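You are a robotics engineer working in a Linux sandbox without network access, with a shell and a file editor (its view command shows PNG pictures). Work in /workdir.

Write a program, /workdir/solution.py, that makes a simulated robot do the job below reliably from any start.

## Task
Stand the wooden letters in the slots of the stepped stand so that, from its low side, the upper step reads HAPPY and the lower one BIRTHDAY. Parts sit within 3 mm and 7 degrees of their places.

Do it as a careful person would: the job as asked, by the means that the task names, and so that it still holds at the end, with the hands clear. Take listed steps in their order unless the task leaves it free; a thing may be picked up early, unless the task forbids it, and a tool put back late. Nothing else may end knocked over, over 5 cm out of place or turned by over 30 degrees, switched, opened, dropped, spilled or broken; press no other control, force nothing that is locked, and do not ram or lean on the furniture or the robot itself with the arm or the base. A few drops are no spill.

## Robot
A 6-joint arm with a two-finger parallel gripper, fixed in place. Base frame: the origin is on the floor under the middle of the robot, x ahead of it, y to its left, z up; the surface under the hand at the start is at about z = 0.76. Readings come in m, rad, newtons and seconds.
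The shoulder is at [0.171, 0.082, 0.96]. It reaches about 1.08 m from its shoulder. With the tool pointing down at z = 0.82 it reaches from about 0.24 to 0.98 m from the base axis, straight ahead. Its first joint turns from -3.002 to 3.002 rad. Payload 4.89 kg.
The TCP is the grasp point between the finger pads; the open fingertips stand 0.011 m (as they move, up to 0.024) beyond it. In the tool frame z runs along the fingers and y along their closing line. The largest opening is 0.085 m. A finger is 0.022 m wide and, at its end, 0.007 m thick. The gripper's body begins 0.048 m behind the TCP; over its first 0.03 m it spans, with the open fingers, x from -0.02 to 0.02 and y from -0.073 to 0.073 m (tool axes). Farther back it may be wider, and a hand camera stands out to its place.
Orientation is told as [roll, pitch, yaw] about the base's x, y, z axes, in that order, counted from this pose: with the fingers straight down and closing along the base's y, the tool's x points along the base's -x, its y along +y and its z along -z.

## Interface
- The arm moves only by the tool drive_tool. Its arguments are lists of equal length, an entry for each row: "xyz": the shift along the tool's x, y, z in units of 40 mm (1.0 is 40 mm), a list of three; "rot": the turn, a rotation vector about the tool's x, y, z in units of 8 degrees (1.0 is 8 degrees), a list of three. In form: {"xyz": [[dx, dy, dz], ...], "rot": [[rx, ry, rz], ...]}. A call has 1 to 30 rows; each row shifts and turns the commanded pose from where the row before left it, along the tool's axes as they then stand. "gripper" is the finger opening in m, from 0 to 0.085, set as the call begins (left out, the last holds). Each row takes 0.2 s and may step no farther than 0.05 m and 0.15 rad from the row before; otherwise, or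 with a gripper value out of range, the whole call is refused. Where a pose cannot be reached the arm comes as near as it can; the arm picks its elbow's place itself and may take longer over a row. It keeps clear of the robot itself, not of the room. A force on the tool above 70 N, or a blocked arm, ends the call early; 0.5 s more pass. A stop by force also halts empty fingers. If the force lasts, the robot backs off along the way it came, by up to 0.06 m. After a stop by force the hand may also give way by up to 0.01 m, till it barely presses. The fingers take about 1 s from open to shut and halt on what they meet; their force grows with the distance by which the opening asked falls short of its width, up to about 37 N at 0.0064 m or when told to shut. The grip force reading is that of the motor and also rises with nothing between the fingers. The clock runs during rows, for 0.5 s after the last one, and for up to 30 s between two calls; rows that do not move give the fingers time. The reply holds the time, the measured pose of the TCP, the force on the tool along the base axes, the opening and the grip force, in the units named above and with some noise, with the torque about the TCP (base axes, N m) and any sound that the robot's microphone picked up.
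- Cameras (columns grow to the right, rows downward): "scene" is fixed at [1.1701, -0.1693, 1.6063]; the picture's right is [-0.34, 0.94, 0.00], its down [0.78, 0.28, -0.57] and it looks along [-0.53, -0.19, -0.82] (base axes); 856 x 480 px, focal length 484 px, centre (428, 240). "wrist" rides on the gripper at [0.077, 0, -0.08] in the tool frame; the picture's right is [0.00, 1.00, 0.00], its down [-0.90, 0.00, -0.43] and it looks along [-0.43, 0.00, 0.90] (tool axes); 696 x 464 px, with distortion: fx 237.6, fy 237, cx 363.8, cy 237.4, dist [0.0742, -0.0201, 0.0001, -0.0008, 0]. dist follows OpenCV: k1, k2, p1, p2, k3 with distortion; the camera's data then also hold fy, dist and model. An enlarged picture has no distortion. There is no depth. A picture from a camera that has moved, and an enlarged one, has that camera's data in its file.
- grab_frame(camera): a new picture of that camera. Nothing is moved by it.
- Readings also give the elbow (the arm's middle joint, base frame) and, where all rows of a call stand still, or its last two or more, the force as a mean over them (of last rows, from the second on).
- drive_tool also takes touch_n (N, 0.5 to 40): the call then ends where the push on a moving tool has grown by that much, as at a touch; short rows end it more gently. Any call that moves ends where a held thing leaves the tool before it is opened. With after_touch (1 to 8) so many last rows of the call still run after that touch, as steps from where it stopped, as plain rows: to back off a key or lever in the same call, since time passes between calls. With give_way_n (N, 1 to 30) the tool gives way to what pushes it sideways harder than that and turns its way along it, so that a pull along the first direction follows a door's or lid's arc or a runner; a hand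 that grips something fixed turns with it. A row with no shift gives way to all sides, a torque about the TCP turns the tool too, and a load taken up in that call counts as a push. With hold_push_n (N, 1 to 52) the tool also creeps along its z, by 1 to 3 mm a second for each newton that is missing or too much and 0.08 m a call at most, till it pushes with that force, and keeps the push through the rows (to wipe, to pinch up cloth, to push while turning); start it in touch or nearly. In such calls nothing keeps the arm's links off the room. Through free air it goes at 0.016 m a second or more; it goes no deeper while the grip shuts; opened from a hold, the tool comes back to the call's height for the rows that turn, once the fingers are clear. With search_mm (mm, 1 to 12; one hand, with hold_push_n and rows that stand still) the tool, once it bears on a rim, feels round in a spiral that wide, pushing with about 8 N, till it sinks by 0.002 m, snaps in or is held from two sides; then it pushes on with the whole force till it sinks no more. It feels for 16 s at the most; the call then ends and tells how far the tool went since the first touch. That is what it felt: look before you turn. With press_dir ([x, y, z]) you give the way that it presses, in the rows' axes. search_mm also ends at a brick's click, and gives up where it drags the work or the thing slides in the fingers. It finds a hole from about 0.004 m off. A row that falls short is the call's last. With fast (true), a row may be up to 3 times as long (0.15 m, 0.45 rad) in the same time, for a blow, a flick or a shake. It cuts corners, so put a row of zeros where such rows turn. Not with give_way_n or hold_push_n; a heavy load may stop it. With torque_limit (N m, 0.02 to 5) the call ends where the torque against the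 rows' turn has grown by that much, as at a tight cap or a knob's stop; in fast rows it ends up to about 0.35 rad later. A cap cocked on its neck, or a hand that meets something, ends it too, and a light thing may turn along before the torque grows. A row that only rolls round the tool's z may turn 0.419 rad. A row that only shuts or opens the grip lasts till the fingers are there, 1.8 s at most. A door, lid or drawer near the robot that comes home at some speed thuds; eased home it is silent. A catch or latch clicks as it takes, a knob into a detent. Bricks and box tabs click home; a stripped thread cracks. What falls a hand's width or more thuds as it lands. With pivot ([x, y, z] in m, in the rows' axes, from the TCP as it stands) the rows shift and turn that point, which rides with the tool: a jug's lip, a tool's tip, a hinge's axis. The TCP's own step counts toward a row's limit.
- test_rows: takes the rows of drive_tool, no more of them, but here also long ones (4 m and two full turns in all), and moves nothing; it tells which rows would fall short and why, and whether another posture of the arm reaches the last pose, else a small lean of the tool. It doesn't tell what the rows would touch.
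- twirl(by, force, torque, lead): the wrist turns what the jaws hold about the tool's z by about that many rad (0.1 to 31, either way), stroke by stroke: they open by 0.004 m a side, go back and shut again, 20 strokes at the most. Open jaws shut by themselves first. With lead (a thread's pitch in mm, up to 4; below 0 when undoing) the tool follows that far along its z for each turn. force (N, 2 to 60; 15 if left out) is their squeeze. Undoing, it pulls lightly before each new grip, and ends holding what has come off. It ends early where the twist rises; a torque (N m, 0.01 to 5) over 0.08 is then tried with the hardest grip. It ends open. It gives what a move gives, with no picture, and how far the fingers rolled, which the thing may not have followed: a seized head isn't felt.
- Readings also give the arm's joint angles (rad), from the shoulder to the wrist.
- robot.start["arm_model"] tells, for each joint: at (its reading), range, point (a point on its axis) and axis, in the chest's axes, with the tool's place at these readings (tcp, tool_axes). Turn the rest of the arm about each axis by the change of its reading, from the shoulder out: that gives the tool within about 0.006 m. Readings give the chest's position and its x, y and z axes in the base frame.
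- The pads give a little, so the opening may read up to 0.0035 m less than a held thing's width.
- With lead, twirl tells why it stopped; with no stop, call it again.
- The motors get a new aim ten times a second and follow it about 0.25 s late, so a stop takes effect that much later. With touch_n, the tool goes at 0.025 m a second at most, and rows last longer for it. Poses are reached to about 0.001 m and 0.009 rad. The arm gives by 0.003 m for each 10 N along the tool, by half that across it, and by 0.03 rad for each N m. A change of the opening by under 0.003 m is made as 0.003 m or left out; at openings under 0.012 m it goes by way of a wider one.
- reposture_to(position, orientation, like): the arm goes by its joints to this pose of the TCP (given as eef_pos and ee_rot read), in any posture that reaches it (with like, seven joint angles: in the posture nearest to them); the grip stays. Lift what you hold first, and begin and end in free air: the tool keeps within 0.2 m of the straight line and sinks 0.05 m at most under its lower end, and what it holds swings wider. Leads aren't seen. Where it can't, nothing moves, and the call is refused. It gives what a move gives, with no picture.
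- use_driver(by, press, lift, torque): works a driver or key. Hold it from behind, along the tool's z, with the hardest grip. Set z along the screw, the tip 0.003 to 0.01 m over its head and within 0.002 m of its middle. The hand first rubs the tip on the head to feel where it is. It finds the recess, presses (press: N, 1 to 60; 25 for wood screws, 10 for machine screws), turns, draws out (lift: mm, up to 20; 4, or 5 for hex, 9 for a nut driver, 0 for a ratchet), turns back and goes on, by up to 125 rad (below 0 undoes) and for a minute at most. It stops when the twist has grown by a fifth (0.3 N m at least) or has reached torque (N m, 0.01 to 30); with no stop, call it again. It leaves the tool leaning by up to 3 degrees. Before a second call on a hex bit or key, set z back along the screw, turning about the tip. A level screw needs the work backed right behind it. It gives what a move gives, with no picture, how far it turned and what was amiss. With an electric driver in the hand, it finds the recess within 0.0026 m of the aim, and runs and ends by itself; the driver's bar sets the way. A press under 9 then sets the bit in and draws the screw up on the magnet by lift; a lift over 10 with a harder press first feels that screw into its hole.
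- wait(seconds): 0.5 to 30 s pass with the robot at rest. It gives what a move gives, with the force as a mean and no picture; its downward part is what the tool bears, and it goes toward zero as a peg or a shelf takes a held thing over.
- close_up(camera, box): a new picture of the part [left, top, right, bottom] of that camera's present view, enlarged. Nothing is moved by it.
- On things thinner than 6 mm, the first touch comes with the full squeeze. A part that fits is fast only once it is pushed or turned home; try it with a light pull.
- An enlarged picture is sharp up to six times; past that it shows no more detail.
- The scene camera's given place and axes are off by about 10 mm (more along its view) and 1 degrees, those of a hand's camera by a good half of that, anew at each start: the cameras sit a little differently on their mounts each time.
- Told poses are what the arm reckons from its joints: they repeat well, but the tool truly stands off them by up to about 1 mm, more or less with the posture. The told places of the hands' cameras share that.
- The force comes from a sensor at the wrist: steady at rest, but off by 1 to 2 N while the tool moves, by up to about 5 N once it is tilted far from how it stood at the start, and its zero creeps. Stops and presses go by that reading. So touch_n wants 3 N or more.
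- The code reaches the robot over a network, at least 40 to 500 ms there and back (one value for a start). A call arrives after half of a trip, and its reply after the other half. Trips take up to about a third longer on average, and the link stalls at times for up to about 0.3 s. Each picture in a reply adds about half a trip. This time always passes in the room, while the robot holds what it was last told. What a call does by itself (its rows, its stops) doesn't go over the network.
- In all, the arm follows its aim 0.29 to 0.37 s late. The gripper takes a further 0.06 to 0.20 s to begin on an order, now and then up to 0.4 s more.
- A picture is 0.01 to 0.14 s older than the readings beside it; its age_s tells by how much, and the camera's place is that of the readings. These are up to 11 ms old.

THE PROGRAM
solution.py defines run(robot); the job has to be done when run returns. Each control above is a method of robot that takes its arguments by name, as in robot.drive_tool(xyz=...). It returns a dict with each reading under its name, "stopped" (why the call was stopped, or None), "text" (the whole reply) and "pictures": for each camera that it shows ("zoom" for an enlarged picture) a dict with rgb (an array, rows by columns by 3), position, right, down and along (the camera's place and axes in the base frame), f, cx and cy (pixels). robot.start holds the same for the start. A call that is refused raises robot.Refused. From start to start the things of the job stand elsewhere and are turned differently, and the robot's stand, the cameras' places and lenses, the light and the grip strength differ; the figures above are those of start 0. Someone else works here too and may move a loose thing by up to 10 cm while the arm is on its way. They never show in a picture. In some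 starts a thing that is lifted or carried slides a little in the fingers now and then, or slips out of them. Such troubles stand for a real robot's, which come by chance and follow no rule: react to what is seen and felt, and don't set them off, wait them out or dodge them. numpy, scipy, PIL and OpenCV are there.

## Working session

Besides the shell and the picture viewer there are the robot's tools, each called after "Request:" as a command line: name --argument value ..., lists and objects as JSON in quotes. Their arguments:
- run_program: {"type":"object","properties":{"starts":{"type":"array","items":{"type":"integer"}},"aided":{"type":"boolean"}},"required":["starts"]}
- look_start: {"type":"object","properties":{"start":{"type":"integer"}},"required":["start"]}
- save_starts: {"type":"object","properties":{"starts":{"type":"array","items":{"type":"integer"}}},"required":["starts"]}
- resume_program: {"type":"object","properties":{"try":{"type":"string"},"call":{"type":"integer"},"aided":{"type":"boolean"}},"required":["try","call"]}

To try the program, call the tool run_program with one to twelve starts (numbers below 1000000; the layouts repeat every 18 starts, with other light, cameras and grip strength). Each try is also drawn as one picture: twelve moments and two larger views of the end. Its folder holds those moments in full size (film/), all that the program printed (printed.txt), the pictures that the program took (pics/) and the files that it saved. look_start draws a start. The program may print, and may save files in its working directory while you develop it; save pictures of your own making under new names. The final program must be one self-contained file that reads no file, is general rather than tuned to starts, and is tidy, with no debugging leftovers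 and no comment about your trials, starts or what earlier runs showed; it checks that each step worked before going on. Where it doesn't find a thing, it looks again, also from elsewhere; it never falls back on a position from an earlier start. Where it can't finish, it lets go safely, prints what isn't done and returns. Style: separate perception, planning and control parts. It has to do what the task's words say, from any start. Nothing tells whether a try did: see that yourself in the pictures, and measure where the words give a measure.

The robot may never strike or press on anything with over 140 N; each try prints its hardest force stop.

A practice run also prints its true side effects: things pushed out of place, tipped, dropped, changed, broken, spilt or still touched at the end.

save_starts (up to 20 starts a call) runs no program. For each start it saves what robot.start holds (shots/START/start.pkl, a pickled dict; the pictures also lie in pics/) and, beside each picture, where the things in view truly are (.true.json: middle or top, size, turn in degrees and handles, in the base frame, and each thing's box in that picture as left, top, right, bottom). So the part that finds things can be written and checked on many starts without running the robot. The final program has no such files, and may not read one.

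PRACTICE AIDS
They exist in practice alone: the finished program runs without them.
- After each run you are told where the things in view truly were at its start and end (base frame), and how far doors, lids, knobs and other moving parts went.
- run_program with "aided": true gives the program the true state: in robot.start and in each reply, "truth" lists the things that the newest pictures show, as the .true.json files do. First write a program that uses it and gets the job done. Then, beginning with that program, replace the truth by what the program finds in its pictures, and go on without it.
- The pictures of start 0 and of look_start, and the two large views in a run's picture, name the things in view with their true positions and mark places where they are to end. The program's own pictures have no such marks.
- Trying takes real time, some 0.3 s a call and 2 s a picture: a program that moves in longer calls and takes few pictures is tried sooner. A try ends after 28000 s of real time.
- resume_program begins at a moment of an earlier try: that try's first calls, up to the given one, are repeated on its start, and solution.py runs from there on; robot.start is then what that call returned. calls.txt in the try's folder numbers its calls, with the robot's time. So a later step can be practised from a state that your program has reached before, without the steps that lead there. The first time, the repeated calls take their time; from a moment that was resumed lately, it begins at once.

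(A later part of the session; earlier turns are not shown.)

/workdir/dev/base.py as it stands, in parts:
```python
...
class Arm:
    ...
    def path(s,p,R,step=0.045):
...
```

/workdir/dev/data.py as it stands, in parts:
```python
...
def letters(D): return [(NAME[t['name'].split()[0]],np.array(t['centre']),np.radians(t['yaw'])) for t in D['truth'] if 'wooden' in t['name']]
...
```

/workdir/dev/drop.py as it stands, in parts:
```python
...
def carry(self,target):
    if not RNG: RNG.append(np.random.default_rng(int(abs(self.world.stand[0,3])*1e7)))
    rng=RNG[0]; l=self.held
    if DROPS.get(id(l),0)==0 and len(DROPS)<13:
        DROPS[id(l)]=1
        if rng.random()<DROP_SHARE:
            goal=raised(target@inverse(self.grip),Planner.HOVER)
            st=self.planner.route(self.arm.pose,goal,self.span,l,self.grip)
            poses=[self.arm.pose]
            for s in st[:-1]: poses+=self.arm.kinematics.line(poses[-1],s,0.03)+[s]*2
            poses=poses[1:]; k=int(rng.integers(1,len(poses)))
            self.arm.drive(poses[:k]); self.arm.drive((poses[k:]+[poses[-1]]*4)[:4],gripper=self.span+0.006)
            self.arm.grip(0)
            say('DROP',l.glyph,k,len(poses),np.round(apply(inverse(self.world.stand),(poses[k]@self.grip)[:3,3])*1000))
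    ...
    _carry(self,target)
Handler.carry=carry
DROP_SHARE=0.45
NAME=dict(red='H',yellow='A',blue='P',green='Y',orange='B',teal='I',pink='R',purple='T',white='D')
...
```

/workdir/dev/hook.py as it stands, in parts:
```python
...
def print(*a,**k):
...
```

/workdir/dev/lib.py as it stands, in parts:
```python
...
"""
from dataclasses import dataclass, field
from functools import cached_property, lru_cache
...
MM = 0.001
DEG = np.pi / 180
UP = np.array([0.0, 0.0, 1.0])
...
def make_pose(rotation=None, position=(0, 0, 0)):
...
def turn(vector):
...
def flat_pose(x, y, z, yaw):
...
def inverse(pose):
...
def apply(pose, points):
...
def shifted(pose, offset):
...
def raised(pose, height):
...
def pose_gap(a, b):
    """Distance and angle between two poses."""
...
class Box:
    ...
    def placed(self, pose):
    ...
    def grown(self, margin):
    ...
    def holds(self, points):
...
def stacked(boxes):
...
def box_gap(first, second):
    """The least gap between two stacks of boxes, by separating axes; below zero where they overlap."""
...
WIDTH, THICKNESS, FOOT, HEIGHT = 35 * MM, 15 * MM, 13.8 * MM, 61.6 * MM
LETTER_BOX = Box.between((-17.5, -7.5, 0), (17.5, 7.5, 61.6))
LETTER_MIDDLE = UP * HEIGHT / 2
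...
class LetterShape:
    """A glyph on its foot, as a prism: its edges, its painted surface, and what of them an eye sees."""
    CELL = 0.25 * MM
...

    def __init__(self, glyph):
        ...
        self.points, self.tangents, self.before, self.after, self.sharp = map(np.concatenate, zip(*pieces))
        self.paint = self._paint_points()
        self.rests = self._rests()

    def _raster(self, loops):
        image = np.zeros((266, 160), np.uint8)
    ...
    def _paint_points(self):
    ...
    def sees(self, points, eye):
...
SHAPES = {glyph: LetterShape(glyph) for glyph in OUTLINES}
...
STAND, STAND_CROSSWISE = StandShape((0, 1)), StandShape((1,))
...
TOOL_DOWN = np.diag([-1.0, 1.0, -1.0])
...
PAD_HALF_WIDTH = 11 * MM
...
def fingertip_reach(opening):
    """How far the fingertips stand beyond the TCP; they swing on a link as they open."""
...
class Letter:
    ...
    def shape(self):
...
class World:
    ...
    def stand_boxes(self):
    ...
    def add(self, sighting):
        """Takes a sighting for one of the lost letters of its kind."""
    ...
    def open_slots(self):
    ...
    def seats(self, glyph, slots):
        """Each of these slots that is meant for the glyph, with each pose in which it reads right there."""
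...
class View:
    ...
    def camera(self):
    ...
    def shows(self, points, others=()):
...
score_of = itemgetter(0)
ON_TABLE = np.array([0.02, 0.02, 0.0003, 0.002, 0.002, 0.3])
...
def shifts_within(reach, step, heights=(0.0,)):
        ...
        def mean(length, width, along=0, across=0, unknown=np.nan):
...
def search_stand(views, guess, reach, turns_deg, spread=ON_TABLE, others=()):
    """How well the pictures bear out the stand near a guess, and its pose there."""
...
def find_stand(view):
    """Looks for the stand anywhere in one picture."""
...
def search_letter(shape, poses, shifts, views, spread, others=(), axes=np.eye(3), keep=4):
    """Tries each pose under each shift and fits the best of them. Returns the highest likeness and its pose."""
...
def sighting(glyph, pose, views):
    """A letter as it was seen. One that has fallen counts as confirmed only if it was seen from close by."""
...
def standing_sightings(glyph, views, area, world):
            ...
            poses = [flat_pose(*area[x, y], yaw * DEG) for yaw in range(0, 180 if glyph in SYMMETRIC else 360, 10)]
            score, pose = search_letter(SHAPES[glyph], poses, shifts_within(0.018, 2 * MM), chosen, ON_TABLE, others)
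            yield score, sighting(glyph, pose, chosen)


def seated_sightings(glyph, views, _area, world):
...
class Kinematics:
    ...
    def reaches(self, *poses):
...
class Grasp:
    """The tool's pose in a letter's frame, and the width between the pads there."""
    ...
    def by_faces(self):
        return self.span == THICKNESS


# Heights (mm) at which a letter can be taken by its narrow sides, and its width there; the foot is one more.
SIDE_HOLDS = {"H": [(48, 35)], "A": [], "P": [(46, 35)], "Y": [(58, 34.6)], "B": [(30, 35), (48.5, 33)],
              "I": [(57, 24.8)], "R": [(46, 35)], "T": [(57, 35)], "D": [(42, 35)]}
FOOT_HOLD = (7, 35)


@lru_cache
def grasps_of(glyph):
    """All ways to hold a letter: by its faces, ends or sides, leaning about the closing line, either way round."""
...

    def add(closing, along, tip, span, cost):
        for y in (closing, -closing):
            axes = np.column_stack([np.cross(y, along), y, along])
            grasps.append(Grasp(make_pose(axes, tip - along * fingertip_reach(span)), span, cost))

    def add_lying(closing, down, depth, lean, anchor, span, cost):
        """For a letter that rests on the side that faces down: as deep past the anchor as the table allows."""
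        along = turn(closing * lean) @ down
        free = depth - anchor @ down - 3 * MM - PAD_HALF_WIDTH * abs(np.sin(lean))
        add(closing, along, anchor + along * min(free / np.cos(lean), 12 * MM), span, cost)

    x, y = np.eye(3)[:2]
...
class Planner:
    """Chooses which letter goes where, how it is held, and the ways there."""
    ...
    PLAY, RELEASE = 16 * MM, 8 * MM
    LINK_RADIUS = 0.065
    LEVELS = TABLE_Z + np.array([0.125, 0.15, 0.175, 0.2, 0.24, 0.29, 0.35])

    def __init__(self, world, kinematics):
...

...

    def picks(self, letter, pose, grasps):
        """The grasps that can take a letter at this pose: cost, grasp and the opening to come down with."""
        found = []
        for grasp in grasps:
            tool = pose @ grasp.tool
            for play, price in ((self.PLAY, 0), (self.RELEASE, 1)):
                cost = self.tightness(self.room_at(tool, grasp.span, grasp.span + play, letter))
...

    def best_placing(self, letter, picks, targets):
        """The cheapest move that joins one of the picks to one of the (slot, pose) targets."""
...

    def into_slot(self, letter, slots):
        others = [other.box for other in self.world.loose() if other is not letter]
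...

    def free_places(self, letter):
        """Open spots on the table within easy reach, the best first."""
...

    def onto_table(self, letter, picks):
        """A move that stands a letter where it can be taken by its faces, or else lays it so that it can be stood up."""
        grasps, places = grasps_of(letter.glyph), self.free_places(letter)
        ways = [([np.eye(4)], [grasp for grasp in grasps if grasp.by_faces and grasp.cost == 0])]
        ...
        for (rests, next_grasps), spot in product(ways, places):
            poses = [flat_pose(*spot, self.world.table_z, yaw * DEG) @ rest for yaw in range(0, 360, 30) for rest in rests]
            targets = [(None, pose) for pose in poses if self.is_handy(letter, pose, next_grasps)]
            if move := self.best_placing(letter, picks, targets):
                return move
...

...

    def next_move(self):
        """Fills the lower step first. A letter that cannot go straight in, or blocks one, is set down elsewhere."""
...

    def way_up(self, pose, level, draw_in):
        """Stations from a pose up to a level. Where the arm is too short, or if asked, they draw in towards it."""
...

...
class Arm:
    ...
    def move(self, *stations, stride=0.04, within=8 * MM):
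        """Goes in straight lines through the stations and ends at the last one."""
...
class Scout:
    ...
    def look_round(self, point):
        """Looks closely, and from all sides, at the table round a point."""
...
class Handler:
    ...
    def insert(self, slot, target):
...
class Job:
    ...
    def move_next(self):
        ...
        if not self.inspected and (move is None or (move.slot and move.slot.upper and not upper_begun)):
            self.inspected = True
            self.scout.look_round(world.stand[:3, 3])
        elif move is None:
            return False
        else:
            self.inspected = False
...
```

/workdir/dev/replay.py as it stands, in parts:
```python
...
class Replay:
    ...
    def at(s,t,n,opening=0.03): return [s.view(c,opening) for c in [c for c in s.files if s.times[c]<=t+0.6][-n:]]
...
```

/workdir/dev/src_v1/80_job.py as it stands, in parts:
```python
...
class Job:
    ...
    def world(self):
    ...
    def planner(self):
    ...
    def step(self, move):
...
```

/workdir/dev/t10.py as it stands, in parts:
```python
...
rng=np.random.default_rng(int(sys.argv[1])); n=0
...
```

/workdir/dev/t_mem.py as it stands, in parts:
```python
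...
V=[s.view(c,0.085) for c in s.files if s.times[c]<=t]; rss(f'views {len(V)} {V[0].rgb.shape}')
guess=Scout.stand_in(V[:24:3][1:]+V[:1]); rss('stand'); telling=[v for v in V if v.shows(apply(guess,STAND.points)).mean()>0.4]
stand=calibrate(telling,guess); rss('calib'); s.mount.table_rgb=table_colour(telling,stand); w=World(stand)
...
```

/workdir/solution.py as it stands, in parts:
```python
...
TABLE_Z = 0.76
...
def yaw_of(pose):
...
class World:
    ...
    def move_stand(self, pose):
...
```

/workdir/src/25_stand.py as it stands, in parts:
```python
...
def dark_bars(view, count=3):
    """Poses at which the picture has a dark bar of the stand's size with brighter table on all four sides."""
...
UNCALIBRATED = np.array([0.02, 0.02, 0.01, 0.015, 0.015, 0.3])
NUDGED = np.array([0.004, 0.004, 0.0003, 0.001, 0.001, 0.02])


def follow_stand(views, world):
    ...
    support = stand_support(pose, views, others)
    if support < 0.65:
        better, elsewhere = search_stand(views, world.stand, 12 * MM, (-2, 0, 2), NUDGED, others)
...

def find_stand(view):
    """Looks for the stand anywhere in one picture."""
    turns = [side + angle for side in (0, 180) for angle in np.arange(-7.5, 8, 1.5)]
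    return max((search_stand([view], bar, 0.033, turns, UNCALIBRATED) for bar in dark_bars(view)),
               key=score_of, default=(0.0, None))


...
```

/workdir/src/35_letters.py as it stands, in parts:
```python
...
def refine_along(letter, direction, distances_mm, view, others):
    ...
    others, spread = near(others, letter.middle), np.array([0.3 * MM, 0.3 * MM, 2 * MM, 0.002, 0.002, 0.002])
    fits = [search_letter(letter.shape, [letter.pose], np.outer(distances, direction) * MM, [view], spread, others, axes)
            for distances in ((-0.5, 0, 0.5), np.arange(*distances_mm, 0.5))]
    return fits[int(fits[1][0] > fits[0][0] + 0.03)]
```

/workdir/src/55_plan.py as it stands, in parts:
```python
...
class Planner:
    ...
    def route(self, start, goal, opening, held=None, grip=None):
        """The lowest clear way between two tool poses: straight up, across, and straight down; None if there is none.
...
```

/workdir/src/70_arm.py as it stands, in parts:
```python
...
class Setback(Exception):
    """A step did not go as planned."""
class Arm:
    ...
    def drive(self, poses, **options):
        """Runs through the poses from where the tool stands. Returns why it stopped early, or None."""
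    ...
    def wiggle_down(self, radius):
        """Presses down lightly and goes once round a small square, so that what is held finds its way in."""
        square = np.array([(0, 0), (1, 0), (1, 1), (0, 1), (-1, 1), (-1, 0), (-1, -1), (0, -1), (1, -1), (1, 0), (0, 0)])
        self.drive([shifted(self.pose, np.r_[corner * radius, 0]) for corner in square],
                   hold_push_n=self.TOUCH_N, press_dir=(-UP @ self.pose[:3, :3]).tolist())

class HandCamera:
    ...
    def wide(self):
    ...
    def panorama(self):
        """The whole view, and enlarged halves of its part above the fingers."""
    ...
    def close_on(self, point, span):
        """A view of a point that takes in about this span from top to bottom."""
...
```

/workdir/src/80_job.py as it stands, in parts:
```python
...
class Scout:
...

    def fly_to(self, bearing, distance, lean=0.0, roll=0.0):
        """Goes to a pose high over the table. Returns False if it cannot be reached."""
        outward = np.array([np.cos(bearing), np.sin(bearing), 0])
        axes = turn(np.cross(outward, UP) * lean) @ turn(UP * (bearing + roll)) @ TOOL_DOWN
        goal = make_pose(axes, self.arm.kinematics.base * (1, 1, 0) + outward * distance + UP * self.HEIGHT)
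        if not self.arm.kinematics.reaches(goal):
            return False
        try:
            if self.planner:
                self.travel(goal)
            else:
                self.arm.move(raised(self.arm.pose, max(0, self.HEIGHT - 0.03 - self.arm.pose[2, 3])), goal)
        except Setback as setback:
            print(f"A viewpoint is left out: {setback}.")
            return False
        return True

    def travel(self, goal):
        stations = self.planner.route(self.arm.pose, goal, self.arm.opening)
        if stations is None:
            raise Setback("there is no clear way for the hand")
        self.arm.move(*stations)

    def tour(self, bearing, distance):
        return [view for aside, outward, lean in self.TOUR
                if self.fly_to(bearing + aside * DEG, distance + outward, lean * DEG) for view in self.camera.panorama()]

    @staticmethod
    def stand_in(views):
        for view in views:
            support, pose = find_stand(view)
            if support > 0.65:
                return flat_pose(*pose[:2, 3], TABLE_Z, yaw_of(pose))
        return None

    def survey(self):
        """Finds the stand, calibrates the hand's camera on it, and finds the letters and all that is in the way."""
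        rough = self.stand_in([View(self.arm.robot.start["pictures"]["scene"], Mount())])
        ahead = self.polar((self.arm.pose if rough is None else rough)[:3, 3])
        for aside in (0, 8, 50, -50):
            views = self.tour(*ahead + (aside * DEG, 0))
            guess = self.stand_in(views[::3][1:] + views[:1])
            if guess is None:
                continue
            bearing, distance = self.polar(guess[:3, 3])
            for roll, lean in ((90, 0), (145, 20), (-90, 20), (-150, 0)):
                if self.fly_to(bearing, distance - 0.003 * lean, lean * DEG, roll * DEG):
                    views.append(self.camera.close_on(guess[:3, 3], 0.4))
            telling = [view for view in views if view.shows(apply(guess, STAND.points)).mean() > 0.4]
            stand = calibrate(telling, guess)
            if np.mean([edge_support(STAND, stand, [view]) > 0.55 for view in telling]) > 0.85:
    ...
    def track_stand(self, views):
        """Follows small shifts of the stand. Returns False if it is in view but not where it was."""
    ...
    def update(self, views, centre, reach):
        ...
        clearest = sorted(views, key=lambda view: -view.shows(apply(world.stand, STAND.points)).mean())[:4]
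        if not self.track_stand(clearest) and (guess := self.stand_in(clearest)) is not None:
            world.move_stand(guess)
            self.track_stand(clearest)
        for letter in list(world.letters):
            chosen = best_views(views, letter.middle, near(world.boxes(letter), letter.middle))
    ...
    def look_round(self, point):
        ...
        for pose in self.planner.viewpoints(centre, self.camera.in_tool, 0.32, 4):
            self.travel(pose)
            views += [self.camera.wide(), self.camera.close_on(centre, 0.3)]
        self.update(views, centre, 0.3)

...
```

```bash
cd /workdir && python3 - <<'EOF'
import sys; sys.path.insert(0,'dev'); from ed import sub
# shapes
sub('src/10_head.py','''        self.paint = self._paint_points()
''','''        self.paint = self._paint_points()
        face = (np.argwhere(section[11::8, 4::8])[:, ::-1] * 8 + (4.5, 11.5)) * self.CELL + self.CORNER
        self.body = np.vstack([np.insert(face, 1, y, 1) for y in np.arange(-7, 8, 2) * MM])
''')
sub('src/10_head.py','''"""A glyph on its foot, as a prism: its edges, its painted surface, and what of them an eye sees."""''',
 '''"""A glyph on its foot, as a prism: its edges, its painted surface, its body in 2 mm cubes, and what an eye sees."""''')
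# grasps
sub('src/55_plan.py','''        return self.span == THICKNESS

''','''        return self.span == THICKNESS

    def bite(self, shape):
        """The area over which the worse of the two pads touches the letter."""
        x, y, z = apply(inverse(self.tool), shape.body).T
        between = (abs(x) < PAD_HALF_WIDTH) & (z < fingertip_reach(self.span))
        return min(np.sum(between & (side * y > self.span / 2 - 1.5 * MM)) for side in (-1, 1)) * (2 * MM) ** 2

''')
sub('src/55_plan.py','''    def add(closing, along, tip, span, cost):
        for y in (closing, -closing):
            axes = np.column_stack([np.cross(y, along), y, along])
            grasps.append(Grasp(make_pose(axes, tip - along * fingertip_reach(span)), span, cost))

    def add_lying(closing, down, depth, lean, anchor, span, cost):
        """For a letter that rests on the side that faces down: as deep past the anchor as the table allows."""
        along = turn(closing * lean) @ down
        free = depth - anchor @ down - 3 * MM - PAD_HALF_WIDTH * abs(np.sin(lean))
        add(closing, along, anchor + along * min(free / np.cos(lean), 12 * MM), span, cost)
''','''    def add(closing, along, tip, span, cost, least_bite=0.0):
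        for y in (closing, -closing):
            axes = np.column_stack([np.cross(y, along), y, along])
            grasp = Grasp(make_pose(axes, tip - along * fingertip_reach(span)), span, cost)
            if grasp.bite(SHAPES[glyph]) >= least_bite:
                grasps.append(grasp)

    def add_lying(closing, down, depth, lean, anchor, span, cost):
        """For a letter that rests on the side that faces down: as deep as the table allows, or less in tight spots."""
        along = turn(closing * lean) @ down
        free = depth - anchor @ down - 3 * MM - PAD_HALF_WIDTH * abs(np.sin(lean))
        for back in (0, 1, 2):
            tip = anchor + along * (min(free / np.cos(lean), 12 * MM) - back * 9 * MM)
            add(closing, along, tip, span, cost + 2 * back, least_bite=(30 + 15 * back) * MM ** 2)
''')
s=open('src/55_plan.py').read()
a=s.index('    def into_slot('); b=s.index('    def free_places(')
s=s[:a]+'''    def into_slot(self, letter, slots, from_anywhere=False):
        """The best move of a letter into one of these slots: from where it is, or if it could be taken in any way."""
        others = [other.box for other in self.world.loose() if other is not letter]
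        targets = [(slot, seat) for slot, seat in self.world.seats(letter.glyph, slots) if not others or box_gap(
            stacked([LETTER_BOX.placed(raised(seat, h)) for h in (0, HEIGHT)]), stacked(others)) > 3 * MM]
        grasps = [grasp for grasp in grasps_of(letter.glyph) if grasp.by_faces and grasp.cost < 3]
        picks = [(grasp.cost, grasp, 0) for grasp in grasps] if from_anywhere else self.picks(letter, grasps)
        return self.best_placing(letter, picks, targets)

'''+s[b:]
a=s.index('    def next_move('); b=s.index('    def way_up(')
s=s[:a]+'''    def without(self, letters):
        """A planner for the table as it would be without these letters."""
        kept = [letter for letter in self.world.letters if letter not in letters]
        return Planner(replace(self.world, letters=kept), self.kinematics)

    def make_room(self, letter, places, is_enough):
        """A move that takes away one of the fewest letters near the places that must go to leave the letter room."""
        def distance(other):
            return min(np.linalg.norm(other.middle - place) for place in places)

        in_the_way = [other for other in self.world.letters if other is not letter and distance(other) < 0.15]
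        if not in_the_way or not is_enough(self.without(in_the_way)):
            return None
        for other in sorted(in_the_way, key=lambda other: (other.slot is None, -distance(other))):
            fewer = [one for one in in_the_way if one is not other]
            in_the_way = fewer if is_enough(self.without(fewer)) else in_the_way
        moves = (self.onto_table(other, self.picks(other, grasps_of(other.glyph))) for other in in_the_way)
        return next(filter(None, moves), None)

    def set_aside(self, letter):
        """A move that brings a letter into the open or, if it cannot be taken, one that makes room for that."""
        grasps = grasps_of(letter.glyph)
        if picks := self.picks(letter, grasps):
            return self.onto_table(letter, picks)
        grasps = [grasp for _, grasp, _ in self.without(self.world.letters).picks(letter, grasps)]
        return self.make_room(letter, [letter.middle], lambda planner: planner.picks(letter, grasps))

    def detour(self, letter, slots):
        """A move that helps a letter on which cannot go straight into one of these slots."""
        def lets_in(planner):
            return planner.into_slot(letter, slots, from_anywhere=True)

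        if not letter.upright or lets_in(self):
            return self.set_aside(letter)
        places = [apply(seat, LETTER_MIDDLE) for _, seat in self.world.seats(letter.glyph, slots)]
        return self.make_room(letter, places, lets_in)

    def next_move(self):
        """Clears what has fallen by the stand while there is room to do so, then fills the lower and the upper step."""
        loose, by_stand = self.world.loose(), self.world.stand_boxes()[0].grown(np.array([0.06, 0.06, 0.2]))
        for letter in loose:
            if not letter.upright and letter.setbacks < 4 and by_stand.holds(letter.middle):
                if move := self.into_slot(letter, self.world.open_slots()) or self.set_aside(letter):
                    return move
        for upper in (False, True):
            slots = [slot for slot in self.world.open_slots() if slot.upper == upper]
            wanted = [letter for letter in loose if any(slot.glyph == letter.glyph for slot in slots)]
            if moves := [move for letter in wanted if (move := self.into_slot(letter, slots))]:
                return min(moves, key=lambda move: move.cost + 2 * move.letter.setbacks)
            for letter in sorted(wanted, key=lambda one: 3 * one.upright + one.parkings + one.setbacks):
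                if move := self.detour(letter, slots):
                    return move
        return None

'''+s[b:]
open('src/55_plan.py','w').write(s)
sub('src/55_plan.py','''    def picks(self, letter, pose, grasps):
        """The grasps that can take a letter at this pose: cost, grasp and the opening to come down with."""
        found = []
        for grasp in grasps:
            tool = pose @ grasp.tool
''','''    def picks(self, letter, grasps):
        """Those of the grasps that can take a letter where it is: cost, grasp and the opening to come down with."""
        found = []
        for grasp in grasps:
            tool = letter.pose @ grasp.tool
''')
sub('src/55_plan.py','''        """A move that stands a letter where it can be taken by its faces, or else lays it so that it can be stood up."""
        grasps, places''','''        """A move that stands a letter where it can be taken by its faces, or lays it so that it can be stood up."""
        if not picks or letter.parkings >= self.MAX_PARKINGS:
            return None
        grasps, places''')
sub('src/55_plan.py','''            poses = [flat_pose(*spot, self.world.table_z, yaw * DEG) @ rest for yaw in range(0, 360, 30) for rest in rests]
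''','''            poses = [flat_pose(*spot, self.world.table_z, yaw * DEG) @ rest
                     for yaw in range(0, 360, 30) for rest in rests]
''')
sub('src/55_plan.py','''    LINK_RADIUS = 0.065
''','''    LINK_RADIUS = 0.065
    MAX_PARKINGS = 6
''')
sub('src/10_head.py','from dataclasses import dataclass, field','from dataclasses import dataclass, field, replace')
# perception
sub('src/35_letters.py','''            score, pose = search_letter(SHAPES[glyph], poses, shifts_within(0.018, 2 * MM), chosen, ON_TABLE, others)
            yield score, sighting(glyph, pose, chosen)
''','''            score, pose = search_letter(SHAPES[glyph], poses, shifts_within(0.018, 2 * MM), chosen, ON_TABLE, others)
            if box_gap(stacked([LETTER_BOX.placed(pose)]), stacked(world.stand_boxes())) > -3 * MM:
                yield score, sighting(glyph, pose, chosen)
''')
sub('src/80_job.py','''            self.inspected = True
            self.scout.look_round(world.stand[:3, 3])
''','''            self.inspected = True
            for letter in world.loose() if move is None else []:
                letter.confirmed = False
            self.scout.look_round(world.stand[:3, 3])
''')
EOF
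dev/build.sh; cd dev; sed -i '$d' t3.py; python3 - <<'EOF'
from lib import *
import time; t=time.time()
for g in SHAPES:
    G=grasps_of(g); b=np.array([x.bite(SHAPES[g]) for x in G])*1e6
    print(g,len(G),len(SHAPES[g].body),SHAPES[g].body.min(0)*1000,SHAPES[g].body.max(0)*1000, 'small bites', sorted({(round(x.span*1000),round(x.cost,1)) for x,y in zip(G,b) if y<30})[:30])
print(time.time()-t)
EOF
for f in ../runs/019_start85/world1423.npy ../runs/019_start94/world1349.npy; do OMP_NUM_THREADS=1 python3 t3.py $f; done
```

```text
H 596 3184 [-16.875  -7.      0.875] [17.125  7.    60.875] small bites []
A 382 2976 [-16.875  -7.      0.875] [17.125  7.    60.875] small bites []
P 586 2936 [-16.875  -7.      0.875] [17.125  7.    60.875] small bites []
Y 576 2456 [-16.875  -7.      0.875] [17.125  7.    60.875] small bites [(35, np.float64(1.5)), (35, np.float64(1.8)), (35, np.float64(2.0)), (35, np.float64(2.3)), (35, np.float64(2.5)), (35, np.float64(2.8)), (35, np.float64(3.1)), (35, np.float64(3.3))]
B 766 3528 [-16.875  -7.      0.875] [17.125  7.    60.875] small bites []
I 558 2416 [-16.875  -7.      0.875] [17.125  7.    60.875] small bites [(25, np.float64(1.0)), (25, np.float64(1.3)), (25, np.float64(1.5)), (25, np.float64(1.8)), (25, np.float64(2.0)), (25, np.float64(2.3)), (25, np.float64(2.5)), (25, np.float64(2.8)), (25, np.float64(3.1)), (25, np.float64(3.3))]
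R 590 3336 [-16.875  -7.      0.875] [17.125  7.    60.875] small bites []
T 576 2488 [-16.875  -7.      0.875] [17.125  7.    60.875] small bites []
D 590 3232 [-16.875  -7.      0.875] [17.125  7.    60.875] small bites []
1.1531896591186523
7.4 D None 7.0 0.015 [-1.  0.  0.] [[-0.5, -0.87, 0.0], [0.58, -0.37, 0.78]]
3.8 D None 3.4 0.015 [-0.87 -0.   -0.5 ] [[0.0, 0.0, 1.0], [0.56, -0.4, 0.76]]
9.1 Y None 1.0 0.015 [-0.17 -0.   -0.98] [[0.0, 0.0, 1.0], [0.69, -0.15, 0.76]]
1.2 D slot 4.4 0.015 [-0.34 -0.   -0.94] [[0.0, 0.0, 1.0], [0.75, -0.26, 0.78]]
2.0 Y slot 1.0 0.015 [-0.17 -0.   -0.98] [[0.0, 0.0, 1.0], [0.77, -0.31, 0.82]]
[]
6.9 P None 7.8 0.015 [1. 0. 0.] [[-0.5, -0.87, 0.0], [0.63, -0.22, 0.78]]
0.8 P slot 1.0 0.015 [ 0.17  0.   -0.98] [[0.0, 0.0, 1.0], [0.7, -0.39, 0.82]]
0.4 P slot 6.3 0.015 [ 0.5   0.   -0.87] [[0.0, 0.0, 1.0], [0.73, -0.36, 0.82]]
[]
```

```bash
cd /workdir/dev && cat > t11.py <<'EOF'
from replay import *
R=Replay('019_start84'); rng=np.random.default_rng(0)
for t in (144,232,291):
    V=R.at(t,8)
    for trial in range(3):
        a=rng.uniform(0,6.3); r=rng.uniform(0.04,0.1)
        wrong=shifted(R.stand,(r*np.cos(a),r*np.sin(a),0))@flat_pose(0,0,0,rng.uniform(-15,15)*DEG)
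        C=sorted(V,key=lambda v:-v.shows(apply(wrong,STAND.points)).mean())[:4]
        t0=time.time(); s,p=search_stand(C,wrong,0.105,np.arange(-21,22,1.5)); t1=time.time()
        print(t,[round(v.shows(apply(R.stand,STAND.points)).mean(),2) for v in C],round(s,2),np.round(pose_gap(p,R.stand),4),round(t1-t0,1),[round(find_stand(v)[0],2) for v in C] if trial==0 else '')
EOF
(OMP_NUM_THREADS=1 timeout 560 python3 t11.py > /tmp/a.txt 2>&1 & OMP_NUM_THREADS=1 timeout 560 python3 t10.py 1 40 > /tmp/b.txt 2>&1; wait; cat /tmp/a.txt /tmp/b.txt)
```

```text
144 [np.float64(0.78), np.float64(0.51), np.float64(0.52), np.float64(0.37)] 0.84 [0.0005 0.0005] 8.0 [np.float64(0.21), np.float64(0.23), np.float64(0.28), np.float64(0.29)]
144 [np.float64(0.78), np.float64(0.37), np.float64(0.51), np.float64(0.37)] 0.83 [0.0005 0.0005] 16.3 
144 [np.float64(0.78), np.float64(0.52), np.float64(0.51), np.float64(0.37)] 0.84 [0.0005 0.0004] 6.5 
232 [np.float64(0.89), np.float64(0.75), np.float64(0.73), np.float64(0.96)] 0.79 [0.0001 0.0012] 14.7 [np.float64(0.34), np.float64(0.18), np.float64(0.73), np.float64(0.82)]
232 [np.float64(0.89), np.float64(0.96), np.float64(0.92), np.float64(0.75)] 0.79 [0.0003 0.0016] 16.0 
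232 [np.float64(0.76), np.float64(0.96), np.float64(0.89), np.float64(0.92)] 0.81 [0.0003 0.001 ] 11.2 
291 [np.float64(0.88), np.float64(0.49), np.float64(0.26), np.float64(0.0)] 0.88 [0.0005 0.0007] 9.6 [np.float64(0.35), np.float64(0.22), np.float64(0.18), np.float64(0.16)]
291 [np.float64(0.88), np.float64(0.49), np.float64(0.26), np.float64(0.0)] 0.88 [0.0005 0.0007] 9.4 
291 [np.float64(0.88), np.float64(0.49), np.float64(0.26), np.float64(0.0)] 0.88 [0.0005 0.0007] 5.7 
BAD 5 I low [59. 83.] gap 23 zaxis [-0.96 -0.25 -0.11] rest [ 1.   0.  -0.1] [] 5
BAD 13 A up [-228.   25.] gap 7 zaxis [-0.79 -0.61  0.  ] rest [-0.  1.  0.] [] 0
BAD 2 P up [217.  35.] gap 14 zaxis [-0.01  1.    0.  ] rest [-0.  1.  0.] [] 2
37
```

```bash
cd /workdir && python3 - <<'EOF'
import sys; sys.path.insert(0,'dev'); from ed import sub
sub('src/80_job.py','''        if not self.track_stand(clearest) and (guess := self.stand_in(clearest)) is not None:
            world.move_stand(guess)
            self.track_stand(clearest)
''','''        if not self.track_stand(clearest) and (guess := find_moved_stand(clearest, world)) is not None:
            world.move_stand(guess)
            self.track_stand(clearest)
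''')
sub('src/80_job.py','''    @staticmethod
    def stand_in(views):
        for view in views:
            support, pose = find_stand(view)
            if support > 0.65:
                return flat_pose(*pose[:2, 3], TABLE_Z, yaw_of(pose))
        return None

''','')
s=open('src/80_job.py').read().replace('self.stand_in(','find_stand('); open('src/80_job.py','w').write(s)
sub('src/25_stand.py','''def find_stand(view):
    """Looks for the stand anywhere in one picture."""
    turns = [side + angle for side in (0, 180) for angle in np.arange(-7.5, 8, 1.5)]
    return max((search_stand([view], bar, 0.033, turns, UNCALIBRATED) for bar in dark_bars(view)),
               key=score_of, default=(0.0, None))
''','''def find_stand(views):
    """The stand's rough pose from the first picture that shows it clearly, wherever it is; None if none does."""
    turns = [side + angle for side in (0, 180) for angle in np.arange(-7.5, 8, 1.5)]
    for view in views:
        support, pose = max((search_stand([view], bar, 0.033, turns, UNCALIBRATED) for bar in dark_bars(view)),
                            key=score_of, default=(0.0, None))
        if support > STAND_FOUND:
            return flat_pose(*pose[:2, 3], TABLE_Z, yaw_of(pose))
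    return None


def find_moved_stand(views, world):
    """The pose of a stand that has been pushed aside; None if it is not found."""
    support, pose = search_stand(views, world.stand, 0.105, np.arange(-21, 22, 1.5))
    return pose if support > STAND_FOUND else find_stand(views)
''')
sub('src/25_stand.py','''NUDGED = np.array([0.004, 0.004, 0.0003, 0.001, 0.001, 0.02])
''','''NUDGED = np.array([0.004, 0.004, 0.0003, 0.001, 0.001, 0.02])
STAND_FOUND = 0.65
''')
sub('src/25_stand.py','    if support < 0.65:','    if support < STAND_FOUND:')
EOF
sed -i 's/Scout.stand_in(/find_stand(/' dev/replay.py dev/t_mem.py; dev/mk.sh; awk 'length>120 {print FILENAME": "FNR": "length}' src/*.py; python3 -m pyflakes solution.py 2>&1 | head; python3 - <<'EOF'
import re,ast,collections
s=open('/workdir/solution.py').read(); t=ast.parse(s)
names=[n.name for n in ast.walk(t) if isinstance(n,(ast.FunctionDef,ast.ClassDef))]+[n.id for n in ast.walk(t) if isinstance(n,ast.Name) and isinstance(n.ctx,ast.Store)]+[n.attr for n in ast.walk(t) if isinstance(n,ast.Attribute) and isinstance(n.ctx,ast.Store)]+[a.name for n in ast.walk(t) if isinstance(n,ast.ImportFrom) for a in n.names]
print([n for n in set(names) if len(re.findall(r'\b'+n+r'\b',s))<2])
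EOF
```

```text
src/35_letters.py: 234: 121
src/70_arm.py: 73: 121
src/80_job.py: 48: 121
python3.13: No module named pyflakes
[]
```

```bash
cd /workdir && python3 - <<'EOF'
import sys; sys.path.insert(0,'dev'); from ed import sub
sub('src/35_letters.py','''    fits = [search_letter(letter.shape, [letter.pose], np.outer(distances, direction) * MM, [view], spread, others, axes)
            for distances in ((-0.5, 0, 0.5), np.arange(*distances_mm, 0.5))]
    return fits[int(fits[1][0] > fits[0][0] + 0.03)]
''','''    stayed, slid = (search_letter(letter.shape, [letter.pose], np.outer(distances, direction * MM), [view], spread,
                                  others, axes) for distances in ((-0.5, 0, 0.5), np.arange(*distances_mm, 0.5)))
    return slid if score_of(slid) > score_of(stayed) + 0.03 else stayed
''')
sub('src/70_arm.py','''        square = np.array([(0, 0), (1, 0), (1, 1), (0, 1), (-1, 1), (-1, 0), (-1, -1), (0, -1), (1, -1), (1, 0), (0, 0)])
        self.drive([shifted(self.pose, np.r_[corner * radius, 0]) for corner in square],
''','''        square = [(0, 0), (1, 0), (1, 1), (0, 1), (-1, 1), (-1, 0), (-1, -1), (0, -1), (1, -1), (1, 0), (0, 0)]
        self.drive([shifted(self.pose, np.r_[corner, 0] * radius) for corner in square],
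''')
sub('src/80_job.py','''    def fly_to(self, bearing, distance, lean=0.0, roll=0.0):
        """Goes to a pose high over the table. Returns False if it cannot be reached."""
        outward = np.array([np.cos(bearing), np.sin(bearing), 0])
        axes = turn(np.cross(outward, UP) * lean) @ turn(UP * (bearing + roll)) @ TOOL_DOWN
        goal = make_pose(axes, self.arm.kinematics.base * (1, 1, 0) + outward * distance + UP * self.HEIGHT)
        if not self.arm.kinematics.reaches(goal):
            return False
        try:
            if self.planner:
                self.travel(goal)
            else:
                self.arm.move(raised(self.arm.pose, max(0, self.HEIGHT - 0.03 - self.arm.pose[2, 3])), goal)
        except Setback as setback:
            print(f"A viewpoint is left out: {setback}.")
            return False
        return True

    def travel(self, goal):
        stations = self.planner.route(self.arm.pose, goal, self.arm.opening)
        if stations is None:
            raise Setback("there is no clear way for the hand")
        self.arm.move(*stations)

    def tour(self, bearing, distance):
        return [view for aside, outward, lean in self.TOUR
                if self.fly_to(bearing + aside * DEG, distance + outward, lean * DEG) for view in self.camera.panorama()]
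''','''    def travel(self, goal):
        """Takes the empty hand to a pose. Until the table is mapped, it keeps high above it."""
        if self.planner:
            stations = self.planner.route(self.arm.pose, goal, self.arm.opening)
        else:
            stations = [raised(self.arm.pose, max(0, self.HEIGHT - 0.03 - self.arm.pose[2, 3])), goal]
        if stations is None:
            raise Setback("there is no clear way for the hand")
        self.arm.move(*stations)

    def visit(self, viewpoint):
        """Goes to a viewpoint. Returns False if it has to be left out."""
        try:
            self.travel(viewpoint)
        except Setback as setback:
            print(f"A viewpoint is left out: {setback}.")
            return False
        return True

    def fly_to(self, bearing, distance, lean=0.0, roll=0.0):
        """Goes to a viewpoint high over the table. Returns False if it cannot be reached."""
        outward = np.array([np.cos(bearing), np.sin(bearing), 0])
        axes = turn(np.cross(outward, UP) * lean) @ turn(UP * (bearing + roll)) @ TOOL_DOWN
        goal = make_pose(axes, self.arm.kinematics.base * (1, 1, 0) + outward * distance + UP * self.HEIGHT)
        return self.arm.kinematics.reaches(goal) and self.visit(goal)

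    def tour(self, bearing, distance):
        views = []
        for aside, outward, lean in self.TOUR:
            if self.fly_to(bearing + aside * DEG, distance + outward, lean * DEG):
                views += self.camera.panorama()
        return views
''')
sub('src/80_job.py','''            self.travel(pose)
            views += [self.camera.wide(), self.camera.close_on(centre, 0.3)]
''','''            if self.visit(pose):
                views += [self.camera.wide(), self.camera.close_on(centre, 0.3)]
''')
sub('src/55_plan.py','''        if not picks or letter.parkings >= self.MAX_PARKINGS:
            return None
        grasps, places''','''        grasps, places''')
sub('src/55_plan.py','''    def without(self, letters):''','''    def park(self, letter):
        """A move of a letter from where it is to a free place, unless it has been set down too often."""
        picks = self.picks(letter, grasps_of(letter.glyph)) if letter.parkings < self.MAX_PARKINGS else []
        return self.onto_table(letter, picks) if picks else None

    def without(self, letters):''')
sub('src/55_plan.py','''        moves = (self.onto_table(other, self.picks(other, grasps_of(other.glyph))) for other in in_the_way)
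        return next(filter(None, moves), None)
''','''        return next(filter(None, map(self.park, in_the_way)), None)
''')
sub('src/55_plan.py','''        grasps = grasps_of(letter.glyph)
        if picks := self.picks(letter, grasps):
            return self.onto_table(letter, picks)
        grasps = [grasp for _, grasp, _ in self.without(self.world.letters).picks(letter, grasps)]
''','''        if move := self.park(letter):
            return move
        grasps = [grasp for _, grasp, _ in self.without(self.world.letters).picks(letter, grasps_of(letter.glyph))]
''')
EOF
sed -e 's/k=int(rng.integers(1,len(poses)))/k=int(rng.integers(max(1,len(poses)-9),len(poses)))/' -e 's/DROP_SHARE=0.45/DROP_SHARE=0.3/' dev/drop.py > dev/drop_late.py
dev/mk.sh dev/hook.py dev/drop_late.py; awk 'length>120 {print FILENAME": "FNR": "length}' src/*.py; cd dev; (OMP_NUM_THREADS=1 timeout 550 python3 t_plan.py 2 3 8 10 > /tmp/pa.txt 2>&1 & OMP_NUM_THREADS=1 timeout 550 python3 t_plan.py 11 14 15 16 > /tmp/pb.txt 2>&1; wait; cat /tmp/pa.txt /tmp/pb.txt | awk '{print $1,$2,$3,$4,$5,NF-5,$(NF-1),$NF}')
```

```text
2 13 left 0 43 14 Y*w30/2.2@13 Y10/1.1@20
3 13 left 0 38 14 Y*40/2.6@13 Y10/1.1@20
8 13 left 0 34 14 Y*w30/2.4@14 Y10/1.0@20
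10 13 left 0 38 14 H*w15/1.7@13 H10/0.9@20
11 13 left 0 53 15 Y*w30/2.2@13 Y10/1.1@20
14 13 left 0 29 14 A*40/1.6@12 A0/1.3@20
15 13 left 0 30 14 A*40/2.6@13 A0/1.3@20
16 13 left 0 47 14 A*w30/5.0@12 A0/1.1@20
```

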